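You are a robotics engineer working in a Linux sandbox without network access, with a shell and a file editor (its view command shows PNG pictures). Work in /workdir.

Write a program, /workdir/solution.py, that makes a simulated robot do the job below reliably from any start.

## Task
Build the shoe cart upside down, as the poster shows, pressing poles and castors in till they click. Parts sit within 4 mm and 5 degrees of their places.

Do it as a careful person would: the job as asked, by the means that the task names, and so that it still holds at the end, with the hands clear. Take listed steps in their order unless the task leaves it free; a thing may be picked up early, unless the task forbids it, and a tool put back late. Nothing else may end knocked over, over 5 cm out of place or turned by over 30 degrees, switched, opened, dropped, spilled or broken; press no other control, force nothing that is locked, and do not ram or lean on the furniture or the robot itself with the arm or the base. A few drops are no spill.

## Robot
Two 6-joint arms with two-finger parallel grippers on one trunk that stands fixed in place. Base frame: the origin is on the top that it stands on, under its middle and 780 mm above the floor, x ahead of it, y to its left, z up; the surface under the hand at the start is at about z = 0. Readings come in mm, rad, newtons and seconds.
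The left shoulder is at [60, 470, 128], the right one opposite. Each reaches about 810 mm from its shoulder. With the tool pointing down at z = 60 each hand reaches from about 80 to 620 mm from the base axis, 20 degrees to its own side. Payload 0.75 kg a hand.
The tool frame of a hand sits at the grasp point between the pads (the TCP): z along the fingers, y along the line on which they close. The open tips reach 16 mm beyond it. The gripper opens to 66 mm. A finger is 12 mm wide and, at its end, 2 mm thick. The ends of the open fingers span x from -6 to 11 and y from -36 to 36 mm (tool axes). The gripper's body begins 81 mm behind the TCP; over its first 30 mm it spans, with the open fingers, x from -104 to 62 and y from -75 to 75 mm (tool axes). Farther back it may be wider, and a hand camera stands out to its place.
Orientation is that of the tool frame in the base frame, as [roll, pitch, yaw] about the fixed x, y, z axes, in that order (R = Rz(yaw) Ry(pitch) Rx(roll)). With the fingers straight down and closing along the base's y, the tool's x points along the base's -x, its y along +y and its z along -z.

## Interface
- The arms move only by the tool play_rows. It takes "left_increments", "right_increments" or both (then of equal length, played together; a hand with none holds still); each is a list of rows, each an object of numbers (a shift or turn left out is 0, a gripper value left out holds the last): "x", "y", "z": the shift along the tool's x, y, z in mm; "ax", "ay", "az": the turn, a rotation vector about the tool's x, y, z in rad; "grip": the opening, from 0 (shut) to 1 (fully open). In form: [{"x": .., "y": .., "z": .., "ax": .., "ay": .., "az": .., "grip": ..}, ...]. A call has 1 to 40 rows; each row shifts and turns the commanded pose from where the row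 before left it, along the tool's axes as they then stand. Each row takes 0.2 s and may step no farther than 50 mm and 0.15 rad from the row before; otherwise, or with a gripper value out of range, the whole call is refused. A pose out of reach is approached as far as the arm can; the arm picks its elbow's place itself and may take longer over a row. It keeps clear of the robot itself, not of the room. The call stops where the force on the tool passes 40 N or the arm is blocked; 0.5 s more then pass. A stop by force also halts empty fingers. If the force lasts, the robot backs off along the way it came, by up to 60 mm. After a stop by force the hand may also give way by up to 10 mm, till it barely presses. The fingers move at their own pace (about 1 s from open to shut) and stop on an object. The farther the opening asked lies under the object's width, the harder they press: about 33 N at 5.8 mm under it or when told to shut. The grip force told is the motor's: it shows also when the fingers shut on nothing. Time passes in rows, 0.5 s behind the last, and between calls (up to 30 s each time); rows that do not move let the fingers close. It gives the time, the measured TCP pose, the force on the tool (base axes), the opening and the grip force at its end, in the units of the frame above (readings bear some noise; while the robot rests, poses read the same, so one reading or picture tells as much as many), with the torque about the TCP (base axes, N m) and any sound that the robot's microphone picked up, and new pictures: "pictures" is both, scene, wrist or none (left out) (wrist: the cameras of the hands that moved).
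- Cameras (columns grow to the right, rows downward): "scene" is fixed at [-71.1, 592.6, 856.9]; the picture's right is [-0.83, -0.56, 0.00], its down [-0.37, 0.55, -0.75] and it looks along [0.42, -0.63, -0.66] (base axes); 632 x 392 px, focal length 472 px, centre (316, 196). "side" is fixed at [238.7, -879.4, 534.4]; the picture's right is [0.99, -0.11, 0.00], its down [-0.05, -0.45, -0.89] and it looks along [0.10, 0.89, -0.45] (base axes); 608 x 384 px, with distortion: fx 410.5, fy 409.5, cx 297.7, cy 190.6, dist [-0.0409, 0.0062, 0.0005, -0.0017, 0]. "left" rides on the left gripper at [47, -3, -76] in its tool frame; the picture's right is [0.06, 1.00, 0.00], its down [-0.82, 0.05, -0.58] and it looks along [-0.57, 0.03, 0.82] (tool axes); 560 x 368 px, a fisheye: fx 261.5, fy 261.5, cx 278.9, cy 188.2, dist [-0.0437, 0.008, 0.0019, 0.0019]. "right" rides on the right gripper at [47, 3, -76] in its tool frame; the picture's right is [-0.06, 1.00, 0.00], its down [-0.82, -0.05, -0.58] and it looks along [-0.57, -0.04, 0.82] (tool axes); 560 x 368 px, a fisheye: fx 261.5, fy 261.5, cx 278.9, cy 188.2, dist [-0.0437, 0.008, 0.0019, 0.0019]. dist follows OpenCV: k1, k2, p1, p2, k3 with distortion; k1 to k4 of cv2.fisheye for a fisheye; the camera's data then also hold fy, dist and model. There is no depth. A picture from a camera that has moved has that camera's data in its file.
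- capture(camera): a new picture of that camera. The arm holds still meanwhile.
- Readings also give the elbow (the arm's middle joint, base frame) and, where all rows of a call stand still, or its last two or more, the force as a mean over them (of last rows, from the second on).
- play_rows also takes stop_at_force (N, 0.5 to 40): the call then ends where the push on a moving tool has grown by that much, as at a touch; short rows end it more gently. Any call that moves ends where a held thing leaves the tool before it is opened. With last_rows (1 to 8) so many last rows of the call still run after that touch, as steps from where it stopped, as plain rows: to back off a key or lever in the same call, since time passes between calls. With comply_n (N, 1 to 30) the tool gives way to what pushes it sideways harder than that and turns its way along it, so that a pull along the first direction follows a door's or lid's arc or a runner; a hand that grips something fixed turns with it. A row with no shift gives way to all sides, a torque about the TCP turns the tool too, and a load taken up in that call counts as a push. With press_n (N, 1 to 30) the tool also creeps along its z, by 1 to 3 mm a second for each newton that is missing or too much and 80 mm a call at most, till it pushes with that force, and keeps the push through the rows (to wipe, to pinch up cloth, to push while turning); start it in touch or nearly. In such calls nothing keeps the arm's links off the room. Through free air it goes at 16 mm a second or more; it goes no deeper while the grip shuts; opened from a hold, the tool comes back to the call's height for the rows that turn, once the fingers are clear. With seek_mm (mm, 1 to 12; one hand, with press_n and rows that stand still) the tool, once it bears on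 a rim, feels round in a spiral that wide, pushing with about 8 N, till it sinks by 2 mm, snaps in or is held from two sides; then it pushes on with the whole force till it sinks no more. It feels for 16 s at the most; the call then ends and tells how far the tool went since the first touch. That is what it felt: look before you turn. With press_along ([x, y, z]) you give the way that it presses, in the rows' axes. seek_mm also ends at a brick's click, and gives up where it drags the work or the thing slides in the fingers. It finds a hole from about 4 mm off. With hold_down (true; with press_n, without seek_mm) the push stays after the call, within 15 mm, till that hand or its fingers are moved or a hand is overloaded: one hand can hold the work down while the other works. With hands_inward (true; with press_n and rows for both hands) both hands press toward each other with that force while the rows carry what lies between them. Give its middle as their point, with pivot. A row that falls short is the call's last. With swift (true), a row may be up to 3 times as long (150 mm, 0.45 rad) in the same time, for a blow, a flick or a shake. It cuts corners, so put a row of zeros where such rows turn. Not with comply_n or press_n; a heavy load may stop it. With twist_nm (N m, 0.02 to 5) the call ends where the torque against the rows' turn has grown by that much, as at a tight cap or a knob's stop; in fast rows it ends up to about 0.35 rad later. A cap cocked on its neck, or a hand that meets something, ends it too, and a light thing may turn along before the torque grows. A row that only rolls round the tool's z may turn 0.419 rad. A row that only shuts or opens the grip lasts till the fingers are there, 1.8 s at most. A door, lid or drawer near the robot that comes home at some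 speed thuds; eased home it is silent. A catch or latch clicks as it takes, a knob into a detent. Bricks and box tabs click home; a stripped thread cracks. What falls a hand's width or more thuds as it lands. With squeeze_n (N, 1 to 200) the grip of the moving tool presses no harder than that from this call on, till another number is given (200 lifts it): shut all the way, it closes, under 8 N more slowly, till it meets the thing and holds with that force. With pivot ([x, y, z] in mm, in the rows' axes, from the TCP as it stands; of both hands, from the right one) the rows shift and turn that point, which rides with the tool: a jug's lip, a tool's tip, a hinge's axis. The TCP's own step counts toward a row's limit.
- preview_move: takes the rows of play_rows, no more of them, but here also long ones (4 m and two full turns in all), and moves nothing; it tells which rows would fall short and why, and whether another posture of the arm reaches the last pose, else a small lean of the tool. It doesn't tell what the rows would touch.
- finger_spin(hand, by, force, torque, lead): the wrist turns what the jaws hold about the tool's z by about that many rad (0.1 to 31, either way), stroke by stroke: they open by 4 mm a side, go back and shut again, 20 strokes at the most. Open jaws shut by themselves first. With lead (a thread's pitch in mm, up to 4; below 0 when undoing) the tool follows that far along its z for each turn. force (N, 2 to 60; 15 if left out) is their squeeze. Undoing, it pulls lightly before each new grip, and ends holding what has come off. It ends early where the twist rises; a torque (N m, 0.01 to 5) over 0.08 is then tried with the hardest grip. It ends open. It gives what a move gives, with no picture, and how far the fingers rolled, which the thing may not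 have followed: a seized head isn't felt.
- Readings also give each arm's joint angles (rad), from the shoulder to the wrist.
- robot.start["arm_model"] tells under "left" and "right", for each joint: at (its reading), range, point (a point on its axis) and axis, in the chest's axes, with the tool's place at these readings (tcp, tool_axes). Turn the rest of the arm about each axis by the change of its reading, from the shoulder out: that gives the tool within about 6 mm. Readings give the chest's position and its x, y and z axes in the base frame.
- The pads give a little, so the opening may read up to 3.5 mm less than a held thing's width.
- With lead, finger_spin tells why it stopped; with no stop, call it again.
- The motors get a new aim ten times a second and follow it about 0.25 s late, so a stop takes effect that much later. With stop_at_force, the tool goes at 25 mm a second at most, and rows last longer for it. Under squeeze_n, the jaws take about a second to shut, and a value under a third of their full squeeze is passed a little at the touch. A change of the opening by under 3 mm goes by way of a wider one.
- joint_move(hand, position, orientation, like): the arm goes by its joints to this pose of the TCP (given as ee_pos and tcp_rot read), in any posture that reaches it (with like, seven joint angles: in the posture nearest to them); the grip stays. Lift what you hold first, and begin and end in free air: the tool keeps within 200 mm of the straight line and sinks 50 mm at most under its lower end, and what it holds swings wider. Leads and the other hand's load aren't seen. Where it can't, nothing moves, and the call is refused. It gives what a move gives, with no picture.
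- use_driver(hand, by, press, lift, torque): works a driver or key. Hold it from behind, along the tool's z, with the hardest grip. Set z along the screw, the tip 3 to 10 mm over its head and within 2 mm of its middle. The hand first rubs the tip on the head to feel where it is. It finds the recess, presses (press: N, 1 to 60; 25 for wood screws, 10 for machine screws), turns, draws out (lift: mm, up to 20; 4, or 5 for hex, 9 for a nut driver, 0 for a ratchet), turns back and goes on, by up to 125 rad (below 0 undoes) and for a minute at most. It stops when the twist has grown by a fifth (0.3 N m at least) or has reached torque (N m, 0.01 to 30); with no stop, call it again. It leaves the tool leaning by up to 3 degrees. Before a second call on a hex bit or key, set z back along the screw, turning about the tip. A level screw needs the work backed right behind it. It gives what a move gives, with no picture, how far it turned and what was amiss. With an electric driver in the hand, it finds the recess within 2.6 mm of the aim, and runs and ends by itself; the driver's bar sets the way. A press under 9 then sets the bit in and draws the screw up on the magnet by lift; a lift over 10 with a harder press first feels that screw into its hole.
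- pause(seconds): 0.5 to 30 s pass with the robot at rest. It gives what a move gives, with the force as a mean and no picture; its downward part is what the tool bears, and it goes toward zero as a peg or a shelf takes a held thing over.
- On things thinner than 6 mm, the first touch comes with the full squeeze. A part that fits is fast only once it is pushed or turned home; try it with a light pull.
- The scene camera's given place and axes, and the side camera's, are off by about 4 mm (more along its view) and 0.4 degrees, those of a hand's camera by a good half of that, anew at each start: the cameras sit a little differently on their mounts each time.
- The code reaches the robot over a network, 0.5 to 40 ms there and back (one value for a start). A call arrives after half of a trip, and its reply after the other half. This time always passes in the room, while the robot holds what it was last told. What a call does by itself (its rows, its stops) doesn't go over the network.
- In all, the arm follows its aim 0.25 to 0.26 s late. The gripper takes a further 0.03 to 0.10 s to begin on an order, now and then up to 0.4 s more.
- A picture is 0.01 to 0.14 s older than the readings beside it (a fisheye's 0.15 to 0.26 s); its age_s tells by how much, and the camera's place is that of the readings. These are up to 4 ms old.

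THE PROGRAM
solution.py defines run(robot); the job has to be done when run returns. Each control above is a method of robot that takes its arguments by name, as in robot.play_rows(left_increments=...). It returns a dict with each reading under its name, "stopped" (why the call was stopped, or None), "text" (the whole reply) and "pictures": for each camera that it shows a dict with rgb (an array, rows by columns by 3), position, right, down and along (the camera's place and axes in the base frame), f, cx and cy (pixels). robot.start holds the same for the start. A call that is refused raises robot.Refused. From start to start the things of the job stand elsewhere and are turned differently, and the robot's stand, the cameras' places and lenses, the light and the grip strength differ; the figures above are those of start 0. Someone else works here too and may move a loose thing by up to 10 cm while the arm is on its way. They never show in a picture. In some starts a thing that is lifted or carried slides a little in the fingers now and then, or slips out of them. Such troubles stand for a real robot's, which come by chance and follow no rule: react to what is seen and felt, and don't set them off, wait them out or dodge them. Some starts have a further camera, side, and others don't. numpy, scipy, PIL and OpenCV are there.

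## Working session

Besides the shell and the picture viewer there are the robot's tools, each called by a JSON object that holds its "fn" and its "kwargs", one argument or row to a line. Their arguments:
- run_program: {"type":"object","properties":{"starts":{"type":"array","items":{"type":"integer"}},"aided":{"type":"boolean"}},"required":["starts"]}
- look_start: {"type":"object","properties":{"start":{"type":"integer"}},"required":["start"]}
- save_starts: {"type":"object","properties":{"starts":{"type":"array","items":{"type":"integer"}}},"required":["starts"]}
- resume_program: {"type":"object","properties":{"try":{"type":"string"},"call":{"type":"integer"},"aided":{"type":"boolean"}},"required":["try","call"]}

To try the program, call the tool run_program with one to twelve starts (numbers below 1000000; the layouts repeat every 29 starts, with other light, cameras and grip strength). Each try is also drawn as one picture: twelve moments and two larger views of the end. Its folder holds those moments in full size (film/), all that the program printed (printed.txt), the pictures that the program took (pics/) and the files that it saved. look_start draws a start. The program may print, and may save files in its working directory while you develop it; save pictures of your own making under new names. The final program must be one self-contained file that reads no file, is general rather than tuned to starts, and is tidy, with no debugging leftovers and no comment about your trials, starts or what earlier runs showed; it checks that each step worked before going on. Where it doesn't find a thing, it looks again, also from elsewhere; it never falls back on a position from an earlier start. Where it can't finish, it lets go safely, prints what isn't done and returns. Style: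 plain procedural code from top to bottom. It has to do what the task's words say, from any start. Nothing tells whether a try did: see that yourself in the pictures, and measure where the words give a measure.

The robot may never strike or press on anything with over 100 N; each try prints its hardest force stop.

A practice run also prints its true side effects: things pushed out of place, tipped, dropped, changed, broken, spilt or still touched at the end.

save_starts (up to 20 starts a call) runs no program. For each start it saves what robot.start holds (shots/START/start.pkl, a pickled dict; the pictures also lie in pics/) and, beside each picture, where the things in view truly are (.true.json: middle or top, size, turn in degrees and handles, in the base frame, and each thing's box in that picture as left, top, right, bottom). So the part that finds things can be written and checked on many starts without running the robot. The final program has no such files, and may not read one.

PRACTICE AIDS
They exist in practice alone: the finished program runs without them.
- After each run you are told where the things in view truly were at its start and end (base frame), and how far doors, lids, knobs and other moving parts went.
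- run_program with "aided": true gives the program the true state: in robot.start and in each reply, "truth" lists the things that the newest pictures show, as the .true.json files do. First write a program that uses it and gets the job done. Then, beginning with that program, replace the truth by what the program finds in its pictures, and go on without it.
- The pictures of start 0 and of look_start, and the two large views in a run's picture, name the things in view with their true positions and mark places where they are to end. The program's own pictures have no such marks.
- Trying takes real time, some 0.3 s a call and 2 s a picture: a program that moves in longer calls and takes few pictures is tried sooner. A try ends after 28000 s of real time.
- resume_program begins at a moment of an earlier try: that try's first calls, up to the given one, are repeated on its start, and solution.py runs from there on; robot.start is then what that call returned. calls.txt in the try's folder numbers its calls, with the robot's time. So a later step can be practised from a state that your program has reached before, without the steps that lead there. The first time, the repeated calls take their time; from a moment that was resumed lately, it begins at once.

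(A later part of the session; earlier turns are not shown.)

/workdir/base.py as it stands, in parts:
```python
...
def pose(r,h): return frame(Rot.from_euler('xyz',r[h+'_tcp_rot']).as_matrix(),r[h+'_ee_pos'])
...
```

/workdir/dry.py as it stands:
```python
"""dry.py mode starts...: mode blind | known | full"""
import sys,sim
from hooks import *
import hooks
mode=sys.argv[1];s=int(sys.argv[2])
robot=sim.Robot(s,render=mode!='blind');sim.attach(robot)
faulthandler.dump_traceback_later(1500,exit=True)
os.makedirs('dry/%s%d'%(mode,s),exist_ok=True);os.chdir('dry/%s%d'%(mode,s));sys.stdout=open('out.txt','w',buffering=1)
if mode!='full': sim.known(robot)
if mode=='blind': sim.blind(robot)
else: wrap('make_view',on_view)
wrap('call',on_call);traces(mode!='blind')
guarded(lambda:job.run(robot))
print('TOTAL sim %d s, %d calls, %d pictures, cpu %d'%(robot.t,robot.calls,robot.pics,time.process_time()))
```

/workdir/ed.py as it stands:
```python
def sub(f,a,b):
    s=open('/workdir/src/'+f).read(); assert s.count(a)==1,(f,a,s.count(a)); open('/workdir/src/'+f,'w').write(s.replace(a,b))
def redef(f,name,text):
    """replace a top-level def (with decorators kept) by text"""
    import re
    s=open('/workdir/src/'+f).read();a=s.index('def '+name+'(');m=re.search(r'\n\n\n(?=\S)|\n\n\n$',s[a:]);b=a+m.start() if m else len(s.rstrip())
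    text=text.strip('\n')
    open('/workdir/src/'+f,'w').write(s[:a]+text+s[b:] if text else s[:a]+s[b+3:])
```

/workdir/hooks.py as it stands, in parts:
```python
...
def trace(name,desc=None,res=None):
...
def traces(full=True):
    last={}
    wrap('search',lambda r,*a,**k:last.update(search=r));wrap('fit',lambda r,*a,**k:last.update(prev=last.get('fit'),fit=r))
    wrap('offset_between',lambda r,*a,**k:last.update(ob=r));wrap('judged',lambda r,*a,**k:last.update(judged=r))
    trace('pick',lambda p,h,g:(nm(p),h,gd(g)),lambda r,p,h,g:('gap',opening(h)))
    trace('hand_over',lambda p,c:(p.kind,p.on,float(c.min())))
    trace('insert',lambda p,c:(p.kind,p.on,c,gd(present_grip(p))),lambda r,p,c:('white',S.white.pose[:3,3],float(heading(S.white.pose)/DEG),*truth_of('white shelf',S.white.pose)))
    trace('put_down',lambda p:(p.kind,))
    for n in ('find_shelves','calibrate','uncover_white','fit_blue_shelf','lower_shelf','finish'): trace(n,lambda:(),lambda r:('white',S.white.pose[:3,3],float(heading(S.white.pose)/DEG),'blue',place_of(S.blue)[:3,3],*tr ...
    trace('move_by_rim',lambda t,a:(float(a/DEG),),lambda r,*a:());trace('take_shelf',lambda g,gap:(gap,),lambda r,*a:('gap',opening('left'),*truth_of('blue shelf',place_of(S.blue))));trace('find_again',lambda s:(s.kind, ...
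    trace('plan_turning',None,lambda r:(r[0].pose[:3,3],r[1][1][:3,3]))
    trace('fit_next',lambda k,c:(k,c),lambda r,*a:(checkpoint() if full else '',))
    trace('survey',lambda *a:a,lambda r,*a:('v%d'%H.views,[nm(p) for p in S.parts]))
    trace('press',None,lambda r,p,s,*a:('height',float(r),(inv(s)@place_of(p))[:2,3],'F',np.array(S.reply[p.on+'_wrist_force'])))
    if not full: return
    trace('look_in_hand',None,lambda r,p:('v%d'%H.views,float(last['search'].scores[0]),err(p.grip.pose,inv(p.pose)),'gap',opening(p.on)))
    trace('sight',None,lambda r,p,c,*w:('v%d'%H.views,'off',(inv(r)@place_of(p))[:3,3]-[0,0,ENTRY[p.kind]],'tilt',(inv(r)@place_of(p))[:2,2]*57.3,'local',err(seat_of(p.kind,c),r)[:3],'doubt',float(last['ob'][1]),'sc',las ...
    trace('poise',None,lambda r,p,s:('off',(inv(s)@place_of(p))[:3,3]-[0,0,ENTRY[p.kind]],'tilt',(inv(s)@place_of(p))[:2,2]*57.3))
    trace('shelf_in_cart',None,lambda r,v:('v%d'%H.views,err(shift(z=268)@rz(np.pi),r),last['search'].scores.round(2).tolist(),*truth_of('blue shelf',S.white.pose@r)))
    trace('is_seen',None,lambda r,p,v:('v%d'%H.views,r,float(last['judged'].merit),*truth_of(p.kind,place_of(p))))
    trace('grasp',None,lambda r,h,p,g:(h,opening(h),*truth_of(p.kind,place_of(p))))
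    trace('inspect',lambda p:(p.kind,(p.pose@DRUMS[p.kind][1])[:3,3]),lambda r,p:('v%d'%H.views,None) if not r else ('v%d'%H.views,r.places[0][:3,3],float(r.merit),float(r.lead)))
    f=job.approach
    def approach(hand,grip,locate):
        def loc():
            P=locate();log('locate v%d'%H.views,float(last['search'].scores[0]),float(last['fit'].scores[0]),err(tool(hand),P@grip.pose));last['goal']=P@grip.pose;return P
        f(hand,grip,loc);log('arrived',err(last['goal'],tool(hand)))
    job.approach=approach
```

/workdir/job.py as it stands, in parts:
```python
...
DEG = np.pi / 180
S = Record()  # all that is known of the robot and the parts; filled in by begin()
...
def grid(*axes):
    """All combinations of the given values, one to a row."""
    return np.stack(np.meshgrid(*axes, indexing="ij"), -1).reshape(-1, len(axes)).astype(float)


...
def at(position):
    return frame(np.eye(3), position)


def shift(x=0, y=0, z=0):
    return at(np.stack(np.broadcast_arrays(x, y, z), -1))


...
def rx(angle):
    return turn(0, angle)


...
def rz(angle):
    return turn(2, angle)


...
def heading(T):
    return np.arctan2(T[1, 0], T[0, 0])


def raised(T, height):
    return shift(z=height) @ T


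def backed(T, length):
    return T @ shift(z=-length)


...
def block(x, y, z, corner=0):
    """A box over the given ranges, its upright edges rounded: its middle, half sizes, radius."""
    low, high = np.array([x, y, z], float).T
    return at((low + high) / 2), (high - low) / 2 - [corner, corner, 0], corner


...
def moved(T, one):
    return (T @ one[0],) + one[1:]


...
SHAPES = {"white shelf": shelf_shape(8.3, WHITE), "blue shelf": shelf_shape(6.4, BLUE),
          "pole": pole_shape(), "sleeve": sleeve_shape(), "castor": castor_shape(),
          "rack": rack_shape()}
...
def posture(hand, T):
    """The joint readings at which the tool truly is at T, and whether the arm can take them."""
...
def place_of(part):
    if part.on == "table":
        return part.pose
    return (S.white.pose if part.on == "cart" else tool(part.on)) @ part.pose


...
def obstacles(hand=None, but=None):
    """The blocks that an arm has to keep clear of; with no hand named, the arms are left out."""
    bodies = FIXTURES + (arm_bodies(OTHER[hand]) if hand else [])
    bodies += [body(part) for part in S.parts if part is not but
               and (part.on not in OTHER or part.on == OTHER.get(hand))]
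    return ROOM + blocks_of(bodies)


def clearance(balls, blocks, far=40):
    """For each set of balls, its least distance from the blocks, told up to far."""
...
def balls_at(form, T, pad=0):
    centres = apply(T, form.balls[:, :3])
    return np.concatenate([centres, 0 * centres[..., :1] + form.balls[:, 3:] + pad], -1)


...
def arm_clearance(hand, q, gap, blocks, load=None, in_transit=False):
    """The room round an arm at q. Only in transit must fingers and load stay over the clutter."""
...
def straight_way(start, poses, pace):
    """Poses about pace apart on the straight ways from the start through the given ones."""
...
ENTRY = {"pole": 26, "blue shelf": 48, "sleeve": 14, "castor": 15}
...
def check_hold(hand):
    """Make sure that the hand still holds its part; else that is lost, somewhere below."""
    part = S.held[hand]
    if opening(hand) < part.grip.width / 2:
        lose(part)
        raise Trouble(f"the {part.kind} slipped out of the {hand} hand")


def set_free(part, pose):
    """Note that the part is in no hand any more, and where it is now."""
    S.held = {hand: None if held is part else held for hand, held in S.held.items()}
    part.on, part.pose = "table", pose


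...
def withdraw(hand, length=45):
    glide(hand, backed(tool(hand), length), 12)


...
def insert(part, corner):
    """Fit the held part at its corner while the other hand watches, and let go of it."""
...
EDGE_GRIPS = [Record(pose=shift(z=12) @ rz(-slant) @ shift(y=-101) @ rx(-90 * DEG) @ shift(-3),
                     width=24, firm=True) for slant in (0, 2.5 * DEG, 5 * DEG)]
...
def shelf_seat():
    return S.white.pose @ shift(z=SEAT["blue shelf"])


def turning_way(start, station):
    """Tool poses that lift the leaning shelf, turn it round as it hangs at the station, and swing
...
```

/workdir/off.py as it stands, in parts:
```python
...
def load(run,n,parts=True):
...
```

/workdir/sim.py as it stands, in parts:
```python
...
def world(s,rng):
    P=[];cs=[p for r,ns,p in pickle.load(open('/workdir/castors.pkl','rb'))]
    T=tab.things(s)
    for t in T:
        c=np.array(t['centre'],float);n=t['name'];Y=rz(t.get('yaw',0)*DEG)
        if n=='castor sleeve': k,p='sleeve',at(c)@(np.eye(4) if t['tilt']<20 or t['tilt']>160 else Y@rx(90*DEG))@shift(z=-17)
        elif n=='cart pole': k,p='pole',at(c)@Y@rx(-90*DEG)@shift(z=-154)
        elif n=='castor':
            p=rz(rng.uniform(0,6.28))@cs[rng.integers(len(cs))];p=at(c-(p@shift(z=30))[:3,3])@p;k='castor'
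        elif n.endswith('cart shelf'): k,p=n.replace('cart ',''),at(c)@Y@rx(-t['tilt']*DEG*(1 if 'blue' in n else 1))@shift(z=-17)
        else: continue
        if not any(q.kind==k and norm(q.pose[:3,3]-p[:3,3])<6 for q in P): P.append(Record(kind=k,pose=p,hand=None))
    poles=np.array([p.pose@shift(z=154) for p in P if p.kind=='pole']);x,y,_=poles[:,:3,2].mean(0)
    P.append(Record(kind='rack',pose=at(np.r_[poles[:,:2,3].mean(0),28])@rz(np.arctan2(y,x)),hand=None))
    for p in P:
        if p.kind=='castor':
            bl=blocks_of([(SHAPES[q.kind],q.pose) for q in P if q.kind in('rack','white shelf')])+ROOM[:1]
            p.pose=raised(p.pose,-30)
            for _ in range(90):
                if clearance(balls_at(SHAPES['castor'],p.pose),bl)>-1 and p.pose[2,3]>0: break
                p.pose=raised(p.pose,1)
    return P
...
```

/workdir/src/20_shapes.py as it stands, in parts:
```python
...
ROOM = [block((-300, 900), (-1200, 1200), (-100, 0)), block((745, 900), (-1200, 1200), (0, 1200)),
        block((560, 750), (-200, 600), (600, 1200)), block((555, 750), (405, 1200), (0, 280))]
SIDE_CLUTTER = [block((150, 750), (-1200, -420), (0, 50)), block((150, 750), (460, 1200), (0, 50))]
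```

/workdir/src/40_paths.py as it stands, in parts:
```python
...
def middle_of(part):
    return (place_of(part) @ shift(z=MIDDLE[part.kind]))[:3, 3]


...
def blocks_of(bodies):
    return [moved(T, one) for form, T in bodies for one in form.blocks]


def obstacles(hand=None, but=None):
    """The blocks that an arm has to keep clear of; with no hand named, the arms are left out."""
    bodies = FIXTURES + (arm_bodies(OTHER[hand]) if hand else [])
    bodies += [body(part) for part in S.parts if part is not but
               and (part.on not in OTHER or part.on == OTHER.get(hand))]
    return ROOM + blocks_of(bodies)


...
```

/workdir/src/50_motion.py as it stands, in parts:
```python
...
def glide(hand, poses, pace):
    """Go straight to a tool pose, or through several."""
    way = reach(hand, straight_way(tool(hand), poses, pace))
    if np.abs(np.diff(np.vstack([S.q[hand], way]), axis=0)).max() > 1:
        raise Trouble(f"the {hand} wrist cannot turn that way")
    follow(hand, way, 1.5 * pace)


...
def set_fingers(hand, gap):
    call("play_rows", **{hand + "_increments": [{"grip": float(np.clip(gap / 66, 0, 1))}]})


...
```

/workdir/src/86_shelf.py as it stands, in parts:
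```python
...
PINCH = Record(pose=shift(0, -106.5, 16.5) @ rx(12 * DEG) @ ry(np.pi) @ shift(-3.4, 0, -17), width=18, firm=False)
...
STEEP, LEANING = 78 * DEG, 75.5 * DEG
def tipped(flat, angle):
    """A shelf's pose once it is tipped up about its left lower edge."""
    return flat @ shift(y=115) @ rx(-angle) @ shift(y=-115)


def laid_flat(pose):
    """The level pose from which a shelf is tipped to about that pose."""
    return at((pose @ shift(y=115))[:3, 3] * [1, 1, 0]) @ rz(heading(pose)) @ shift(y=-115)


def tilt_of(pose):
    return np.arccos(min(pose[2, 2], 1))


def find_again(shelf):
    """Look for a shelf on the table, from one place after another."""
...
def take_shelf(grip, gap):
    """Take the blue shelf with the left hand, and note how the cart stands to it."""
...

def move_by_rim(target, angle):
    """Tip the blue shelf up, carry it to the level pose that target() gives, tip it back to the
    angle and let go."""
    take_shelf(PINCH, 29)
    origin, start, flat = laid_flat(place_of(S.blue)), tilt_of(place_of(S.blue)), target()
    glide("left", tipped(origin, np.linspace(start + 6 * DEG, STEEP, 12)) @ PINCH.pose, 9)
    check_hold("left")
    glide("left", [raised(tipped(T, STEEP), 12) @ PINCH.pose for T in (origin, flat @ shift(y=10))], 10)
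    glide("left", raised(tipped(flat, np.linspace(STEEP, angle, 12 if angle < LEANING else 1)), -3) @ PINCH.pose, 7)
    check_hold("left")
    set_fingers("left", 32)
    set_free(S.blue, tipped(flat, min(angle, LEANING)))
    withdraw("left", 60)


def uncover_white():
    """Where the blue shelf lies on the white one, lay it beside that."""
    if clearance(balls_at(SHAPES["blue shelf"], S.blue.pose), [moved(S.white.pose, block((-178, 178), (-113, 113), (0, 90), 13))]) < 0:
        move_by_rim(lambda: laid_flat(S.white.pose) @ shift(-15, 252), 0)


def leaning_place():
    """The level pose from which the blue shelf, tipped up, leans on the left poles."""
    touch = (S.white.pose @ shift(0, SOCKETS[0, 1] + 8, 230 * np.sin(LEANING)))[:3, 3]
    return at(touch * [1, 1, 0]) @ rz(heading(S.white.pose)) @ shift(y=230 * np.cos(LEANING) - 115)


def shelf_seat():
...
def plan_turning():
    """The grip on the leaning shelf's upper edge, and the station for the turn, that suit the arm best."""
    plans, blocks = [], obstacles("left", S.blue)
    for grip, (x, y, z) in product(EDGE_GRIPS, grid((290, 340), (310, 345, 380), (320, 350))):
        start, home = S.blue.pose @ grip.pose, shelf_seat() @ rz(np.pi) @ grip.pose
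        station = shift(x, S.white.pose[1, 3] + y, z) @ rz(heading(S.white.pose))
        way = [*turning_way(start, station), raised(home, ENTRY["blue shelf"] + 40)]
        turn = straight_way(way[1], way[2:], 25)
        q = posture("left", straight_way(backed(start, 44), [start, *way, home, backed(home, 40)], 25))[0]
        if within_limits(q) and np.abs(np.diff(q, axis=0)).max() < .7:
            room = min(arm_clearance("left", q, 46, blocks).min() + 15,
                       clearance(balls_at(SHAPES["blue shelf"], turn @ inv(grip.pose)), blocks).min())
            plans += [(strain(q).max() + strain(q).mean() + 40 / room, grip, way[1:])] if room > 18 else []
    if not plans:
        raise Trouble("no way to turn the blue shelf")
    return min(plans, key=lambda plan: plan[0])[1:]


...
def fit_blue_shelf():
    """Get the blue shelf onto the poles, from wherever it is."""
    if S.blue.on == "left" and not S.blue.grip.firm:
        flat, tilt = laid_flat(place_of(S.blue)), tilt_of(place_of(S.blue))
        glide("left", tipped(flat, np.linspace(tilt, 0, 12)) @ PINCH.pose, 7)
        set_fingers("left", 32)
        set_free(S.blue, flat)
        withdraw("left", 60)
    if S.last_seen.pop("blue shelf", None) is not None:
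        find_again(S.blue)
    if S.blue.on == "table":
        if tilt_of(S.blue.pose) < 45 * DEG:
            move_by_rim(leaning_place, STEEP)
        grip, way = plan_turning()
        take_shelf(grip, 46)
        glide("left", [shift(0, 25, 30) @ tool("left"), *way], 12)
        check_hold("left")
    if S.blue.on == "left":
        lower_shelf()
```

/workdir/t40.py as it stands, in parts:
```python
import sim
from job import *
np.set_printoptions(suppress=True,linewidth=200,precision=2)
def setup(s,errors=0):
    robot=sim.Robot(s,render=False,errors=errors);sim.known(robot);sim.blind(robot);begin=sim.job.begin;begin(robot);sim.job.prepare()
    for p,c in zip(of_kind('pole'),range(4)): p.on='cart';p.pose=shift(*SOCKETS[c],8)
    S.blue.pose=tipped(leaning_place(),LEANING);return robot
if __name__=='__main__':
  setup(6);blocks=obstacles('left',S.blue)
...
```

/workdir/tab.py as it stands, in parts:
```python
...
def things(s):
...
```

```bash
cd /workdir; python - <<'EOF'
import tab
for s in (6,10,17):
    for t in tab.things(s):
        if 'cart' not in t['name'] and 'castor' not in t['name']: print(s,t)
EOF
python - <<'EOF'
import sys;sys.path.insert(0,'/workdir')
from ed import *
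f='86_shelf.py'
redef(f,'move_by_rim','''
def move_by_rim(target, angle):
    """Tip the blue shelf up by its rim to that angle, and take it to the level pose that target() gives."""
    take_shelf(PINCH, 29)
    origin, start, flat = laid_flat(place_of(S.blue)), tilt_of(place_of(S.blue)), target()
    glide("left", tipped(origin, np.linspace(start + 6 * DEG, angle, 12)) @ PINCH.pose, 9)
    check_hold("left")
    lift = 12 if angle == STEEP else 0
    way = [raised(tipped(T, angle), lift) for T in (origin, shift(y=lift) @ flat)] + [raised(tipped(flat, angle), -3)]
    glide("left", way @ PINCH.pose, 8)
    check_hold("left")


def release_rim(angle):
    """Let the shelf that is held by its rim come to rest at that angle."""
    flat, tilt = laid_flat(place_of(S.blue)), tilt_of(place_of(S.blue))
    if angle == 0:
        glide("left", raised(tipped(flat, np.linspace(tilt, 0, 12)), -2) @ PINCH.pose, 7)
    set_fingers("left", 32)
    set_free(S.blue, tipped(flat, angle))
    withdraw("left", 60)
''')
redef(f,'uncover_white','''
def uncover_white():
    """Where the blue shelf lies on the white one, lay it beside that."""
    over_white = moved(S.white.pose, block((-178, 178), (-113, 113), (0, 90), 13))
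    if S.blue.on == "left":
        release_rim(0)
    if S.last_seen.pop("blue shelf", None) is not None:
        find_again(S.blue)
    if clearance(balls_at(SHAPES["blue shelf"], S.blue.pose), [over_white]) < 0:
        move_by_rim(lambda: laid_flat(S.white.pose) @ shift(-15, 252), 18 * DEG)
        release_rim(0)
''')
sub(f,'''        flat, tilt = laid_flat(place_of(S.blue)), tilt_of(place_of(S.blue))
        glide("left", tipped(flat, np.linspace(tilt, 0, 12)) @ PINCH.pose, 7)
        set_fingers("left", 32)
        set_free(S.blue, flat)
        withdraw("left", 60)
    if S.last''','''        release_rim(0)
    if S.last''')
sub(f,'''            move_by_rim(leaning_place, STEEP)
''','''            move_by_rim(leaning_place, STEEP)
            release_rim(LEANING)
''')
s=open('/workdir/sim.py').read()
s=s.replace("""            p=rz(rng.uniform(0,6.28))@cs[rng.integers(len(cs))];p=at(c-(p@shift(z=30))[:3,3])@p;k='castor'""","""            k='castor';real=[p for r,ns,p in CS if r=='022_start%d'%s and norm(p[:2,3]-c[:2])<40]
            if real: p=real[0]
            else: p=rz(rng.uniform(0,6.28))@cs[rng.integers(len(cs))];p=at(c-(p@shift(z=30))[:3,3])@p""")
s=s.replace("P=[];cs=[p for r,ns,p in pickle.load(open('/workdir/castors.pkl','rb'))]","P=[];CS=pickle.load(open('/workdir/castors.pkl','rb'));cs=[p for r,ns,p in CS]")
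s=s.replace("        if p.kind=='castor':\n            bl","        if p.kind=='castor' and not any(p.pose is q for q in cs):\n            bl")
open('/workdir/sim.py','w').write(s)
EOF
cat > dryall.sh <<'EOF'
mode=$1; shift
printf '%s\n' "$@" | xargs -P2 -I{} timeout 560 python dry.py $mode {}
for s in "$@"; do echo "== $s: $(grep -c hand_over dry/$mode$s/out.txt) hand-overs; $(tail -1 dry/$mode$s/out.txt); miss $(grep ENTER dry/$mode$s/out.txt | sed 's/.*miss \[\([0-9. ]*\)\].*/\1/' | tr '\n' ' ')"; grep -E 'trying|giving|CLOSE|Error|elsewhere|LET GO' dry/$mode$s/out.txt | cut -c1-150| sed 's/CLOSE arm \([a-z]*\).*/CLOSE \1/' | uniq -c; done
EOF
bash dryall.sh blind 4 12 25 6 9 17
```

```text
6 {'name': 'sponge', 'centre': [290.0, 500.0, 16.0], 'corners': [[339.0, 522.0, 3.0], [251.0, 537.0, 3.0], [241.0, 478.0, 17.0], [329.0, 463.0, 29.0]], 'top_z': 32.0, 'box': [269, 16, 333, 87]}
6 {'name': 'spray bottle trigger', 'centre': [616.0, 462.0, 225.0], 'handles': [[609.0, 465.0, 220.0]], 'moves': 'turns', 'axis': [-0.34, -0.94, 0.0], 'pivot': [620.0, 461.0, 248.0], 'now': -0.0, 'shut_open': [0.0, 20.0], 'box': [255, 299, 268, 327]}
10 {'name': 'sponge', 'centre': [240.0, 500.0, 16.0], 'corners': [[289.0, 522.0, 3.0], [201.0, 537.0, 3.0], [191.0, 478.0, 17.0], [279.0, 463.0, 29.0]], 'top_z': 32.0, 'box': [282, -6, 353, 67]}
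10 {'name': 'spray bottle trigger', 'centre': [566.0, 462.0, 225.0], 'handles': [[559.0, 465.0, 220.0]], 'moves': 'turns', 'axis': [-0.34, -0.94, 0.0], 'pivot': [570.0, 461.0, 248.0], 'now': -0.0, 'shut_open': [0.0, 20.0], 'box': [242, 286, 258, 315]}
17 {'name': 'lid of the black polish', 'centre': [280.0, -530.0, 16.0], 'size': [79.0, 77.0, 10.0], 'yaw': -115.0, 'tilt': 0, 'foot_top_z': [11.0, 22.0]}
17 {'name': 'spray bottle trigger', 'centre': [566.0, 513.0, 225.0], 'handles': [[559.0, 515.0, 220.0]], 'moves': 'turns', 'axis': [-0.34, -0.94, 0.0], 'pivot': [569.0, 511.0, 248.0], 'now': -0.0, 'shut_open': [0.0, 20.0], 'box': [304, 292, 318, 322]}
== 4: 1 hand-overs; TOTAL sim 319 s, 185 calls, 36 pictures, cpu 9; miss 1.3 1.5 0.8 0.9 
      6 trying again: no way to turn the blue shelf
      1 giving up (fit_blue_shelf did not work in 6 attempts); not done: the blue shelf, the sleeves, the castors
== 12: 2 hand-overs; TOTAL sim 750 s, 437 calls, 106 pictures, cpu 44; miss 0.9 0.6 1.4 0.7 1.6 1.1 1.2 0.5 2. 1. 1.9 1.8 0.8 0.7 1.8 1. 
== 25: 2 hand-overs; TOTAL sim 777 s, 459 calls, 106 pictures, cpu 44; miss 1.3 1.2 1.1 1.1 0.6 0.5 0.8 0.7 0.7 1.2 1.3 1.6 0.9 1. 0.6 2.5 
== 6: 2 hand-overs; TOTAL sim 743 s, 447 calls, 106 pictures, cpu 45; miss 1.2 0.9 1. 1. 1.4 0.8 1.3 0.7 0.3 0.8 1.6 1.5 1.6 0.7 2.2 1.4 
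== 9: 1 hand-overs; TOTAL sim 731 s, 438 calls, 102 pictures, cpu 98; miss 2. 1. 1.2 1.7 0.7 0.8 0.4 0.5 0.7 1.6 0.6 1. 0.5 1.8 2.5 1. 
      4 trying again: no way for the left arm
== 17: 2 hand-overs; TOTAL sim 740 s, 442 calls, 106 pictures, cpu 45; miss 1.1 1.4 1.1 1.4 0.4 0.8 0.6 0.9 1.6 2.1 0.5 2. 1.1 1.1 1.9 1.8 
```

```bash
cd /workdir; grep -B8 -A3 "no way for" dry/blind9/out.txt | cut -c1-170 | head -50; cat > t42.py <<'EOF'
from t40 import *
import job
setup(4);blocks=obstacles('left',S.blue)
grip=EDGE_GRIPS[0]
for x,y,z in [(290,310,350),(340,310,320),(340,345,350),(380,345,320)]:
    start, home = S.blue.pose @ grip.pose, shelf_seat() @ rz(np.pi) @ grip.pose
    station = shift(x, S.white.pose[1, 3] + y, z) @ rz(heading(S.white.pose))
    way = np.array([*turning_way(start, station), raised(home, ENTRY["blue shelf"] + 40)])
    q=posture('left',way)[0];print(x,y,z);print(np.c_[q,arm_clearance('left',q,46,blocks),clearance(balls_at(SHAPES["blue shelf"], way @ inv(grip.pose)), blocks)])
EOF
python t42.py
```

```text
   SEATED blue shelf
[219 12s]  < lower_shelf white [385.   5.   0.] 0.0 blue [385.   5. 268.]
[219 12s] < fit_blue_shelf white [385.   5.   0.] 0.0 blue [385.   5. 268.]
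[219 12s] > fit_next sleeve [0, 1, 2, 3]
[219 14s]  > pick sleeve@[ 436. -147.   25.] left w22 [-6.  0. 22.] z[ 0.8  0.  -0.6]
   GRASP sleeve off [ 0.2 -1.4  1. ]
[234 19s]  < pick gap 21
[234 19s]  > insert sleeve left 0 w22 [-6.  0. 22.] z[ 0.8 -0.  -0.6]
[234 28s]  ! insert no way for the left arm
[234 28s] ! fit_next no way for the left arm
trying again: no way for the left arm
[235 28s] > fit_next sleeve [0, 1, 2, 3]
[235 29s]  > insert sleeve left 0 w22 [-6.  0. 22.] z[ 0.8 -0.  -0.6]
[235 39s]  ! insert no way for the left arm
[235 39s] ! fit_next no way for the left arm
trying again: no way for the left arm
[236 39s] > fit_next sleeve [0, 1, 2, 3]
[236 39s]  > put_down sleeve
[236 52s]  ! put_down no way for the left arm
[236 52s] ! fit_next no way for the left arm
trying again: no way for the left arm
[237 52s] > fit_next sleeve [0, 1, 2, 3]
[237 53s]  > insert sleeve left 0 w22 [-6.  0. 22.] z[ 0.8 -0.  -0.6]
[237 62s]  ! insert no way for the left arm
[237 62s] ! fit_next no way for the left arm
trying again: no way for the left arm
[238 62s] > fit_next sleeve [0, 1, 2, 3]
[238 63s]  > insert sleeve left 0 w22 [-6.  0. 22.] z[ 0.8 -0.  -0.6]
   ENTER sleeve miss [0.7] z [13.5]
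290 310 350
[[  0.68   0.18   1.31  -0.21   1.8   -2.53  40.    27.3 ]
 [  0.44  -0.28   1.45   0.     1.97  -2.48  40.    40.  ]
 [  0.2   -0.33   1.5    0.     1.98  -1.75  40.    30.43]
 [  0.2   -0.33   1.5   -0.     1.98  -0.79  40.    40.  ]
 [  0.2   -0.33   1.5   -0.     1.98   0.17  40.   -10.72]
 [ -0.22  -0.34   1.56   0.56   2.    -0.04  40.    40.  ]
 [ -0.49  -0.29   1.7    1.05   2.1   -0.13  40.    11.39]
 [ -0.57  -0.24   1.98   1.46   2.17  -0.2   40.    40.  ]
 [  0.17  -0.04   1.82   1.59   1.44  -0.21  40.    40.  ]]
340 310 320
[[ 0.68  0.18  1.31 -0.21  1.8  -2.53 40.   27.3 ]
 [ 0.37 -0.16  1.44  0.    1.86 -2.55 40.   38.37]
 [ 0.17 -0.21  1.49  0.    1.86 -1.79 40.   40.  ]
 [ 0.17 -0.21  1.49 -0.    1.86 -0.83 40.   40.  ]
 [ 0.17 -0.21  1.49 -0.    1.86  0.13 40.   34.1 ]
 [-0.18 -0.21  1.55  0.54  1.88 -0.07 40.   40.  ]
 [-0.41 -0.16  1.67  1.02  1.98 -0.19 40.   11.61]
 [-0.49 -0.08  1.91  1.42  2.07 -0.3  40.   27.  ]
 [ 0.17 -0.04  1.82  1.59  1.44 -0.21 40.   40.  ]]
340 345 350
[[ 0.68  0.18  1.31 -0.21  1.8  -2.53 40.   27.3 ]
 [ 0.25 -0.16  1.34  0.    1.97 -2.66 40.   38.13]
 [ 0.04 -0.19  1.36  0.    1.97 -1.91 40.   40.  ]
 [ 0.04 -0.19  1.36 -0.    1.97 -0.95 40.   40.  ]
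 [ 0.04 -0.19  1.36 -0.    1.97  0.01 40.   27.25]
 [-0.3  -0.15  1.39  0.55  2.03 -0.12 40.   39.69]
 [-0.51 -0.09  1.5   1.05  2.12 -0.14 40.   40.  ]
 [-0.58 -0.05  1.77  1.46  2.18 -0.19 40.   40.  ]
 [ 0.17 -0.04  1.82  1.59  1.44 -0.21 40.   40.  ]]
380 345 320
[[ 0.68  0.18  1.31 -0.21  1.8  -2.53 40.   27.3 ]
 [ 0.22 -0.07  1.34  0.    1.87 -2.69 40.   -1.87]
 [ 0.04 -0.09  1.36  0.    1.87 -1.92 40.   40.  ]
 [ 0.04 -0.09  1.36 -0.    1.87 -0.96 40.   40.  ]
 [ 0.04 -0.09  1.36 -0.    1.87  0.   40.   -1.96]
 [-0.27 -0.05  1.38  0.53  1.93 -0.14 40.   -0.8 ]
 [-0.46  0.01  1.48  1.02  2.03 -0.19 40.   26.84]
 [-0.52  0.08  1.71  1.43  2.11 -0.26 40.   39.33]
 [ 0.17 -0.04  1.82  1.59  1.44 -0.21 40.   40.  ]]
```

```bash
cd /workdir; python - <<'EOF'
from ed import *
f='86_shelf.py'
redef(f,'turning_way','''
def turning_way(start, station, yaw):
    """Tool poses that lift the leaning shelf, turn it round as it hangs at the station, and swing
    it level to a height over the poles."""
    rise = 372 - station[2, 3]
    turns = shift(y=np.array([-60, 0, 0, 0])) @ rz(np.linspace(15 * DEG, np.pi + yaw, 4))
    swings = shift(z=rise * np.array([.3, .8, 1])) @ rz(yaw) @ rx(np.array([-30, -60, -90]) * DEG) @ rz(np.pi)
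    return np.array([shift(0, 25, 30) @ start, *station @ np.vstack([turns, swings]) @ rx(np.pi)])
''')
sub(f,"for grip, (x, y, z) in product(EDGE_GRIPS, grid((290, 340), (310, 345, 380), (320, 350))):","for grip, (x, y, z, yaw) in product(EDGE_GRIPS, grid((300, 335), (345, 370, 395), (325, 350), (0, .3))):")
sub(f,"turning_way(start, station), raised(home, ENTRY[\"blue shelf\"] + 40)]","turning_way(start, station, yaw), raised(home, ENTRY[\"blue shelf\"] + 44)]")
f='40_paths.py'
sub(f,'''    return ROOM + blocks_of(bodies)
''','''    core = moved(S.white.pose, block((-120, 120), (-50, 50), (0, 268)))  # no arm is to reach through the cart
    loose_parts = np.array([np.r_[middle_of(p), 55] for p in S.parts[1:] if p.on == "table"] or np.zeros((0, 4)))
    closed = S.blue.on == "cart" and (clearance(loose_parts[:, None], [core]) > 0).all()
    return ROOM + blocks_of(bodies) + [core] * closed
''') if 0 else None
sub(f,'''    return ROOM + blocks_of(bodies)
''','''    return ROOM + blocks_of(bodies) + cart_core()
''')
sub(f,'''def obstacles(hand''','''def cart_core():
    """A block that keeps the arms from reaching through the cart, unless a part has fallen into it."""
    core = [moved(S.white.pose, block((-120, 120), (-50, 50), (0, 268)))]
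    inside = any(clearance(np.r_[middle_of(p), 55][None], core) < 0
                 for p in S.parts if p.on == "table" and p.kind in ("sleeve", "castor"))
    return core if S.blue.on == "cart" and not inside else []


def obstacles(hand''')
sub('20_shapes.py','block((555, 750), (405, 1200), (0, 280))','block((535, 750), (415, 1200), (0, 280))')
s=open('hooks.py').read()
l=[x for x in s.split('\n') if "trace('poise'" in x][0]
s=s.replace(l+'\n','').replace("    if not full: return\n",l+"\n    if not full: return\n")
open('hooks.py','w').write(s)
EOF
bash dryall.sh blind 4 9 21 25; grep -h -E "plan_turning" dry/blind{4,9,21,25}/out.txt; grep -E "poise|ENTER|> insert" dry/blind25/out.txt | tail -24
```

```text
== 4: 1 hand-overs; TOTAL sim 310 s, 181 calls, 36 pictures, cpu 11; miss 1.9 1. 0.8 0.4 
      6 trying again: no way to turn the blue shelf
      1 giving up (fit_blue_shelf did not work in 6 attempts); not done: the blue shelf, the sleeves, the castors
== 9: 2 hand-overs; TOTAL sim 738 s, 444 calls, 106 pictures, cpu 42; miss 2. 1.6 1.2 1.4 0.7 0.8 0.4 0.5 0.4 0.9 0.9 1.5 0.9 1.8 2.5 1. 
== 21: 2 hand-overs; TOTAL sim 564 s, 328 calls, 72 pictures, cpu 26; miss 1.9 1. 1.3 1.3 2.  1.6 1.9 1.5 0.7 1.3 1.9 
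      8 trying again: no sleeve can be picked up
      1 giving up (fit_next did not work in 8 attempts); not done: the sleeves, the castors
== 25: 2 hand-overs; TOTAL sim 769 s, 447 calls, 106 pictures, cpu 39; miss 1.3 1.2 1.1 1.1 0.5 0.6 0.7 0.8 0.4 1.8 1.3 1.6 1.7 1.7 0.7 2.5 
[208 8s]  ! plan_turning no way to turn the blue shelf
[209 8s]  ! plan_turning no way to turn the blue shelf
[210 9s]  ! plan_turning no way to turn the blue shelf
[211 9s]  ! plan_turning no way to turn the blue shelf
[212 10s]  ! plan_turning no way to turn the blue shelf
[213 10s]  ! plan_turning no way to turn the blue shelf
[171 9s]  < plan_turning [  -7.4 -100.8   12. ] [335. 375. 325.]
[214 13s]  < plan_turning [  -3. -101.   12.] [335. 455. 325.]
[181 9s]  < plan_turning [  -3. -101.   12.] [335. 400. 325.]
[318 17s]  > insert sleeve right 2 w22 [-7.  0. 31.] z[ 0.8  0.  -0.6]
[329 18s]   < poise off [ 0.1 -2.5  9. ] tilt [-0.4 -0.8]
[336 18s]   < poise off [-0.5 -2.4  9. ] tilt [-0.4 -0.8]
   ENTER sleeve miss [1.3] z [13.5]
[359 19s]  > insert sleeve right 3 w22 [-2. -0. 32.] z[ 0.3  0.  -1. ]
[368 19s]   < poise off [-0.6 -3.4  8. ] tilt [-0.2 -1. ]
[375 19s]   < poise off [-0.6 -3.4  8. ] tilt [-0.2 -1. ]
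   ENTER sleeve miss [1.6] z [12.6]
[415 28s]  > insert castor left 0 w35 [ 0. -0. 45.] z[1.  0.  0.2]
[429 29s]   < poise off [-2.8  1.1  8.3] tilt [-0.7  0.2]
[432 29s]   < poise off [-2.8  1.1  8.3] tilt [-0.7  0.2]
   ENTER castor miss [1.7] z [12.8]
[453 32s]  > insert castor right 1 w43 [12. -6. 46.] z[-0.  1. -0.]
[466 32s]   < poise off [-1.4 -2.1  7.2] tilt [-0.4 -0.4]
[469 32s]   < poise off [-1.4 -2.1  7.2] tilt [-0.4 -0.4]
   ENTER castor miss [1.7] z [12.6]
[488 35s]  > insert castor right 2 w43 [12. -6. 46.] z[ 0.  1. -0.]
[500 35s]   < poise off [ 0.5 -2.8  7.2] tilt [-0.1 -0.5]
[505 36s]   < poise off [-0.1 -2.6  7.2] tilt [-0.1 -0.5]
   ENTER castor miss [0.7] z [14.5]
[527 38s]  > insert castor right 3 w35 [ 0.  0. 47.] z[ 1.   0.  -0.2]
[539 38s]   < poise off [ 0.9 -4.1  8.2] tilt [ 0.  -0.9]
[542 38s]   < poise off [ 0.9 -4.1  8.2] tilt [ 0.  -0.9]
   ENTER castor miss [2.5] z [13.3]
```

```bash
cd /workdir; cat > t42.py <<'EOF'
from t40 import *
import job
setup(4);blocks=obstacles('left',S.blue)
grip=EDGE_GRIPS[0]
for x,y,z,yaw in [(300,345,350,0),(335,345,350,0),(335,345,350,.3),(335,345,350,-.3)]:
    start, home = S.blue.pose @ grip.pose, shelf_seat() @ rz(np.pi) @ grip.pose
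    station = shift(x, S.white.pose[1, 3] + y, z) @ rz(heading(S.white.pose))
    way = np.array([*turning_way(start, station,yaw), raised(home, ENTRY["blue shelf"] + 44),home,backed(home,40)])
    w=straight_way(way[1],way[2:-2],25)
    q=posture('left',way)[0];print(x,y,z,yaw);print(np.c_[q,arm_clearance('left',q,46,blocks),clearance(balls_at(SHAPES["blue shelf"], way @ inv(grip.pose)), blocks)].T);print(clearance(balls_at(SHAPES["blue shelf"], w @ inv(grip.pose)), blocks).round())
EOF
python t42.py; grep -E "> pick|! fit_n" dry/blind21/out.txt | head -8; python tab.py | grep -A5 "== 21"
```

```text
300 345 350 0
[[  0.68   0.29   0.05   0.05   0.05  -0.35  -0.58  -0.65   0.17   0.17   0.05]
 [  0.18  -0.29  -0.31  -0.31  -0.31  -0.28  -0.21  -0.14  -0.05   0.06   0.05]
 [  1.31   1.46   1.48   1.48   1.48   1.52   1.67   1.92   1.81   2.01   2.03]
 [ -0.21   0.     0.    -0.    -0.     0.55   1.01   1.4    1.59   1.63   1.57]
 [  1.8    1.97   1.97   1.97   1.97   2.04   2.15   2.24   1.44   1.45   1.55]
 [ -2.53  -2.62  -1.9   -0.94   0.02  -0.16  -0.23  -0.26  -0.2   -0.5   -0.5 ]
 [ 40.    40.    40.    40.    40.    40.    40.    40.    40.    40.    25.45]
 [ 27.3   40.    40.    40.   -12.7   40.    40.    40.    40.   -10.8  -11.88]]
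[ 40.  40.  40.  40.  40.  40.  40.  40.  40.  40.  40.  40.  40.  40.  40.  23.   0. -12. -13.  -8.   5.  21.  40.  40.  40.  40.  40.  35.  27.  31.  40.  40.  40.  40.  40.  40.  40.  40.  40.
  40.  40.  40.]
335 345 350 0
[[  0.68   0.26   0.04   0.04   0.04  -0.31  -0.52  -0.59   0.17   0.17   0.05]
 [  0.18  -0.18  -0.2   -0.2   -0.2   -0.17  -0.11  -0.05  -0.05   0.06   0.05]
 [  1.31   1.35   1.38   1.38   1.38   1.42   1.57   1.82   1.81   2.01   2.03]
 [ -0.21   0.     0.    -0.    -0.     0.55   1.03   1.43   1.59   1.63   1.57]
 [  1.8    1.97   1.97   1.97   1.97   2.02   2.11   2.18   1.44   1.45   1.55]
 [ -2.53  -2.66  -1.91  -0.95   0.01  -0.13  -0.19  -0.24  -0.2   -0.5   -0.5 ]
 [ 40.    40.    40.    40.    40.    40.    40.    40.    40.    40.    25.45]
 [ 27.3   23.13  40.    40.    22.25  25.05  40.    40.    40.   -10.8  -11.88]]
[29. 39. 40. 40. 40. 40. 40. 40. 40. 40. 40. 40. 40. 40. 40. 40. 33. 23. 22. 23. 24. 24. 25. 29. 36. 40. 40. 37. 28. 32. 40. 40. 40. 40. 40. 40. 40. 40. 40. 40. 40.]
335 345 350 0.3
[[  0.68   0.26   0.04   0.04   0.04  -0.33  -0.59  -0.68   0.17   0.17   0.05]
 [  0.18  -0.18  -0.2   -0.2   -0.2   -0.27  -0.27  -0.22  -0.05   0.06   0.05]
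 [  1.31   1.35   1.38   1.38   1.38   1.51   1.72   2.     1.81   2.01   2.03]
 [ -0.21   0.     0.    -0.    -0.     0.55   1.05   1.48   1.59   1.63   1.57]
 [  1.8    1.97   1.97   1.97   1.97   1.88   1.91   1.98   1.44   1.45   1.55]
 [ -2.53  -2.66  -1.81  -0.75   0.31   0.12  -0.07  -0.23  -0.2   -0.5   -0.5 ]
 [ 40.    40.    40.    40.    40.    40.    40.    40.    40.    40.    25.45]
 [ 27.3   23.13  40.    40.    24.92   4.76  -1.29  40.    40.   -10.8  -11.88]]
[ 30.  40.  40.  40.  40.  40.  40.  40.  40.  40.  40.  40.  40.  40.  40.  40.  32.  22.  22.  23.  25.  18.  11.   5.   5.   5.   5.   7.  -1.  -6. -11.  16.  40.  40.  40.  40.  40.  40.  40.
  40.  40.  40.  40.  40.]
335 345 350 -0.3
[[  0.68   0.26   0.04   0.04   0.04  -0.26  -0.43  -0.48   0.17   0.17   0.05]
 [  0.18  -0.18  -0.2   -0.2   -0.2   -0.08   0.03   0.09  -0.05   0.06   0.05]
 [  1.31   1.35   1.38   1.38   1.38   1.32   1.41   1.64   1.81   2.01   2.03]
 [ -0.21   0.     0.    -0.    -0.     0.52   0.98   1.4    1.59   1.63   1.57]
 [  1.8    1.97   1.97   1.97   1.97   2.15   2.29   2.37   1.44   1.45   1.55]
 [ -2.53  -2.66  -2.01  -1.15  -0.29  -0.36  -0.3   -0.24  -0.2   -0.5   -0.5 ]
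 [ 40.    40.    40.    40.    40.    40.    40.    40.    40.    40.    25.45]
 [ 27.3   23.13  40.    40.    31.06  13.79  40.    40.    40.   -10.8  -11.88]]
[30. 40. 40. 40. 40. 40. 40. 40. 40. 40. 40. 40. 40. 40. 40. 40. 40. 31. 18. 11. 11. 14. 28. 40. 40. 40. 40. 40. 40. 40. 40. 40. 40. 40. 40. 40. 40. 40. 40. 40. 40.]
[18 1s]  > pick pole@[ 371. -165.   28.] right w16 [ -4.   0. 105.] z[1. 0. 0.]
[76 3s]  > pick pole@[ 371. -205.   28.] right w16 [ -4.   0. 141.] z[ 0.9  0.  -0.3]
[120 5s]  > pick pole@[ 372. -245.   28.] right w16 [ -4.   0. 141.] z[ 0.9  0.  -0.3]
[160 6s]  > pick pole@[ 373. -285.   28.] right w16 [ -4.   0. 141.] z[ 0.9  0.  -0.3]
[259 17s]  > pick sleeve@[ 377. -128.   25.] right w22 [-4.  0. 33.] z[ 0.5  0.  -0.9]
[314 19s]  > pick sleeve@[ 487. -120.   25.] right w22 [-7.  0. 31.] z[ 0.8  0.  -0.6]
[353 21s]  > pick sleeve@[ 202. -124.   25.] left w22 [-4.  0. 24.] z[ 0.5  0.  -0.9]
[388 22s] ! fit_next no sleeve can be picked up
== 21 ['scene', 'right', 'left', 'side'] [0.0, 0.1, 128.0] [60.0, 470.0, 0.0]
   white ca 385,110,17 y-4 t0
   blue car 435,293,38 y-16 t7
   cart pol 371,-205,28 y-89 t90 | 371,-165,28 y-89 t90 | 372,-245,28 y-89 t90 | 373,-285,28 y-89 t90
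   castor s 202,-124,25 y-34 t0 | 377,-128,25 y-121 t0 | 487,-120,25 y130 t0 | 591,84,17 y-2 t0
   castor   206,-32,25 y91 t100 | 339,-66,35 y-89 t4 | 451,-47,28 y-166 t18 | 598,-72,18 y112 t90
```

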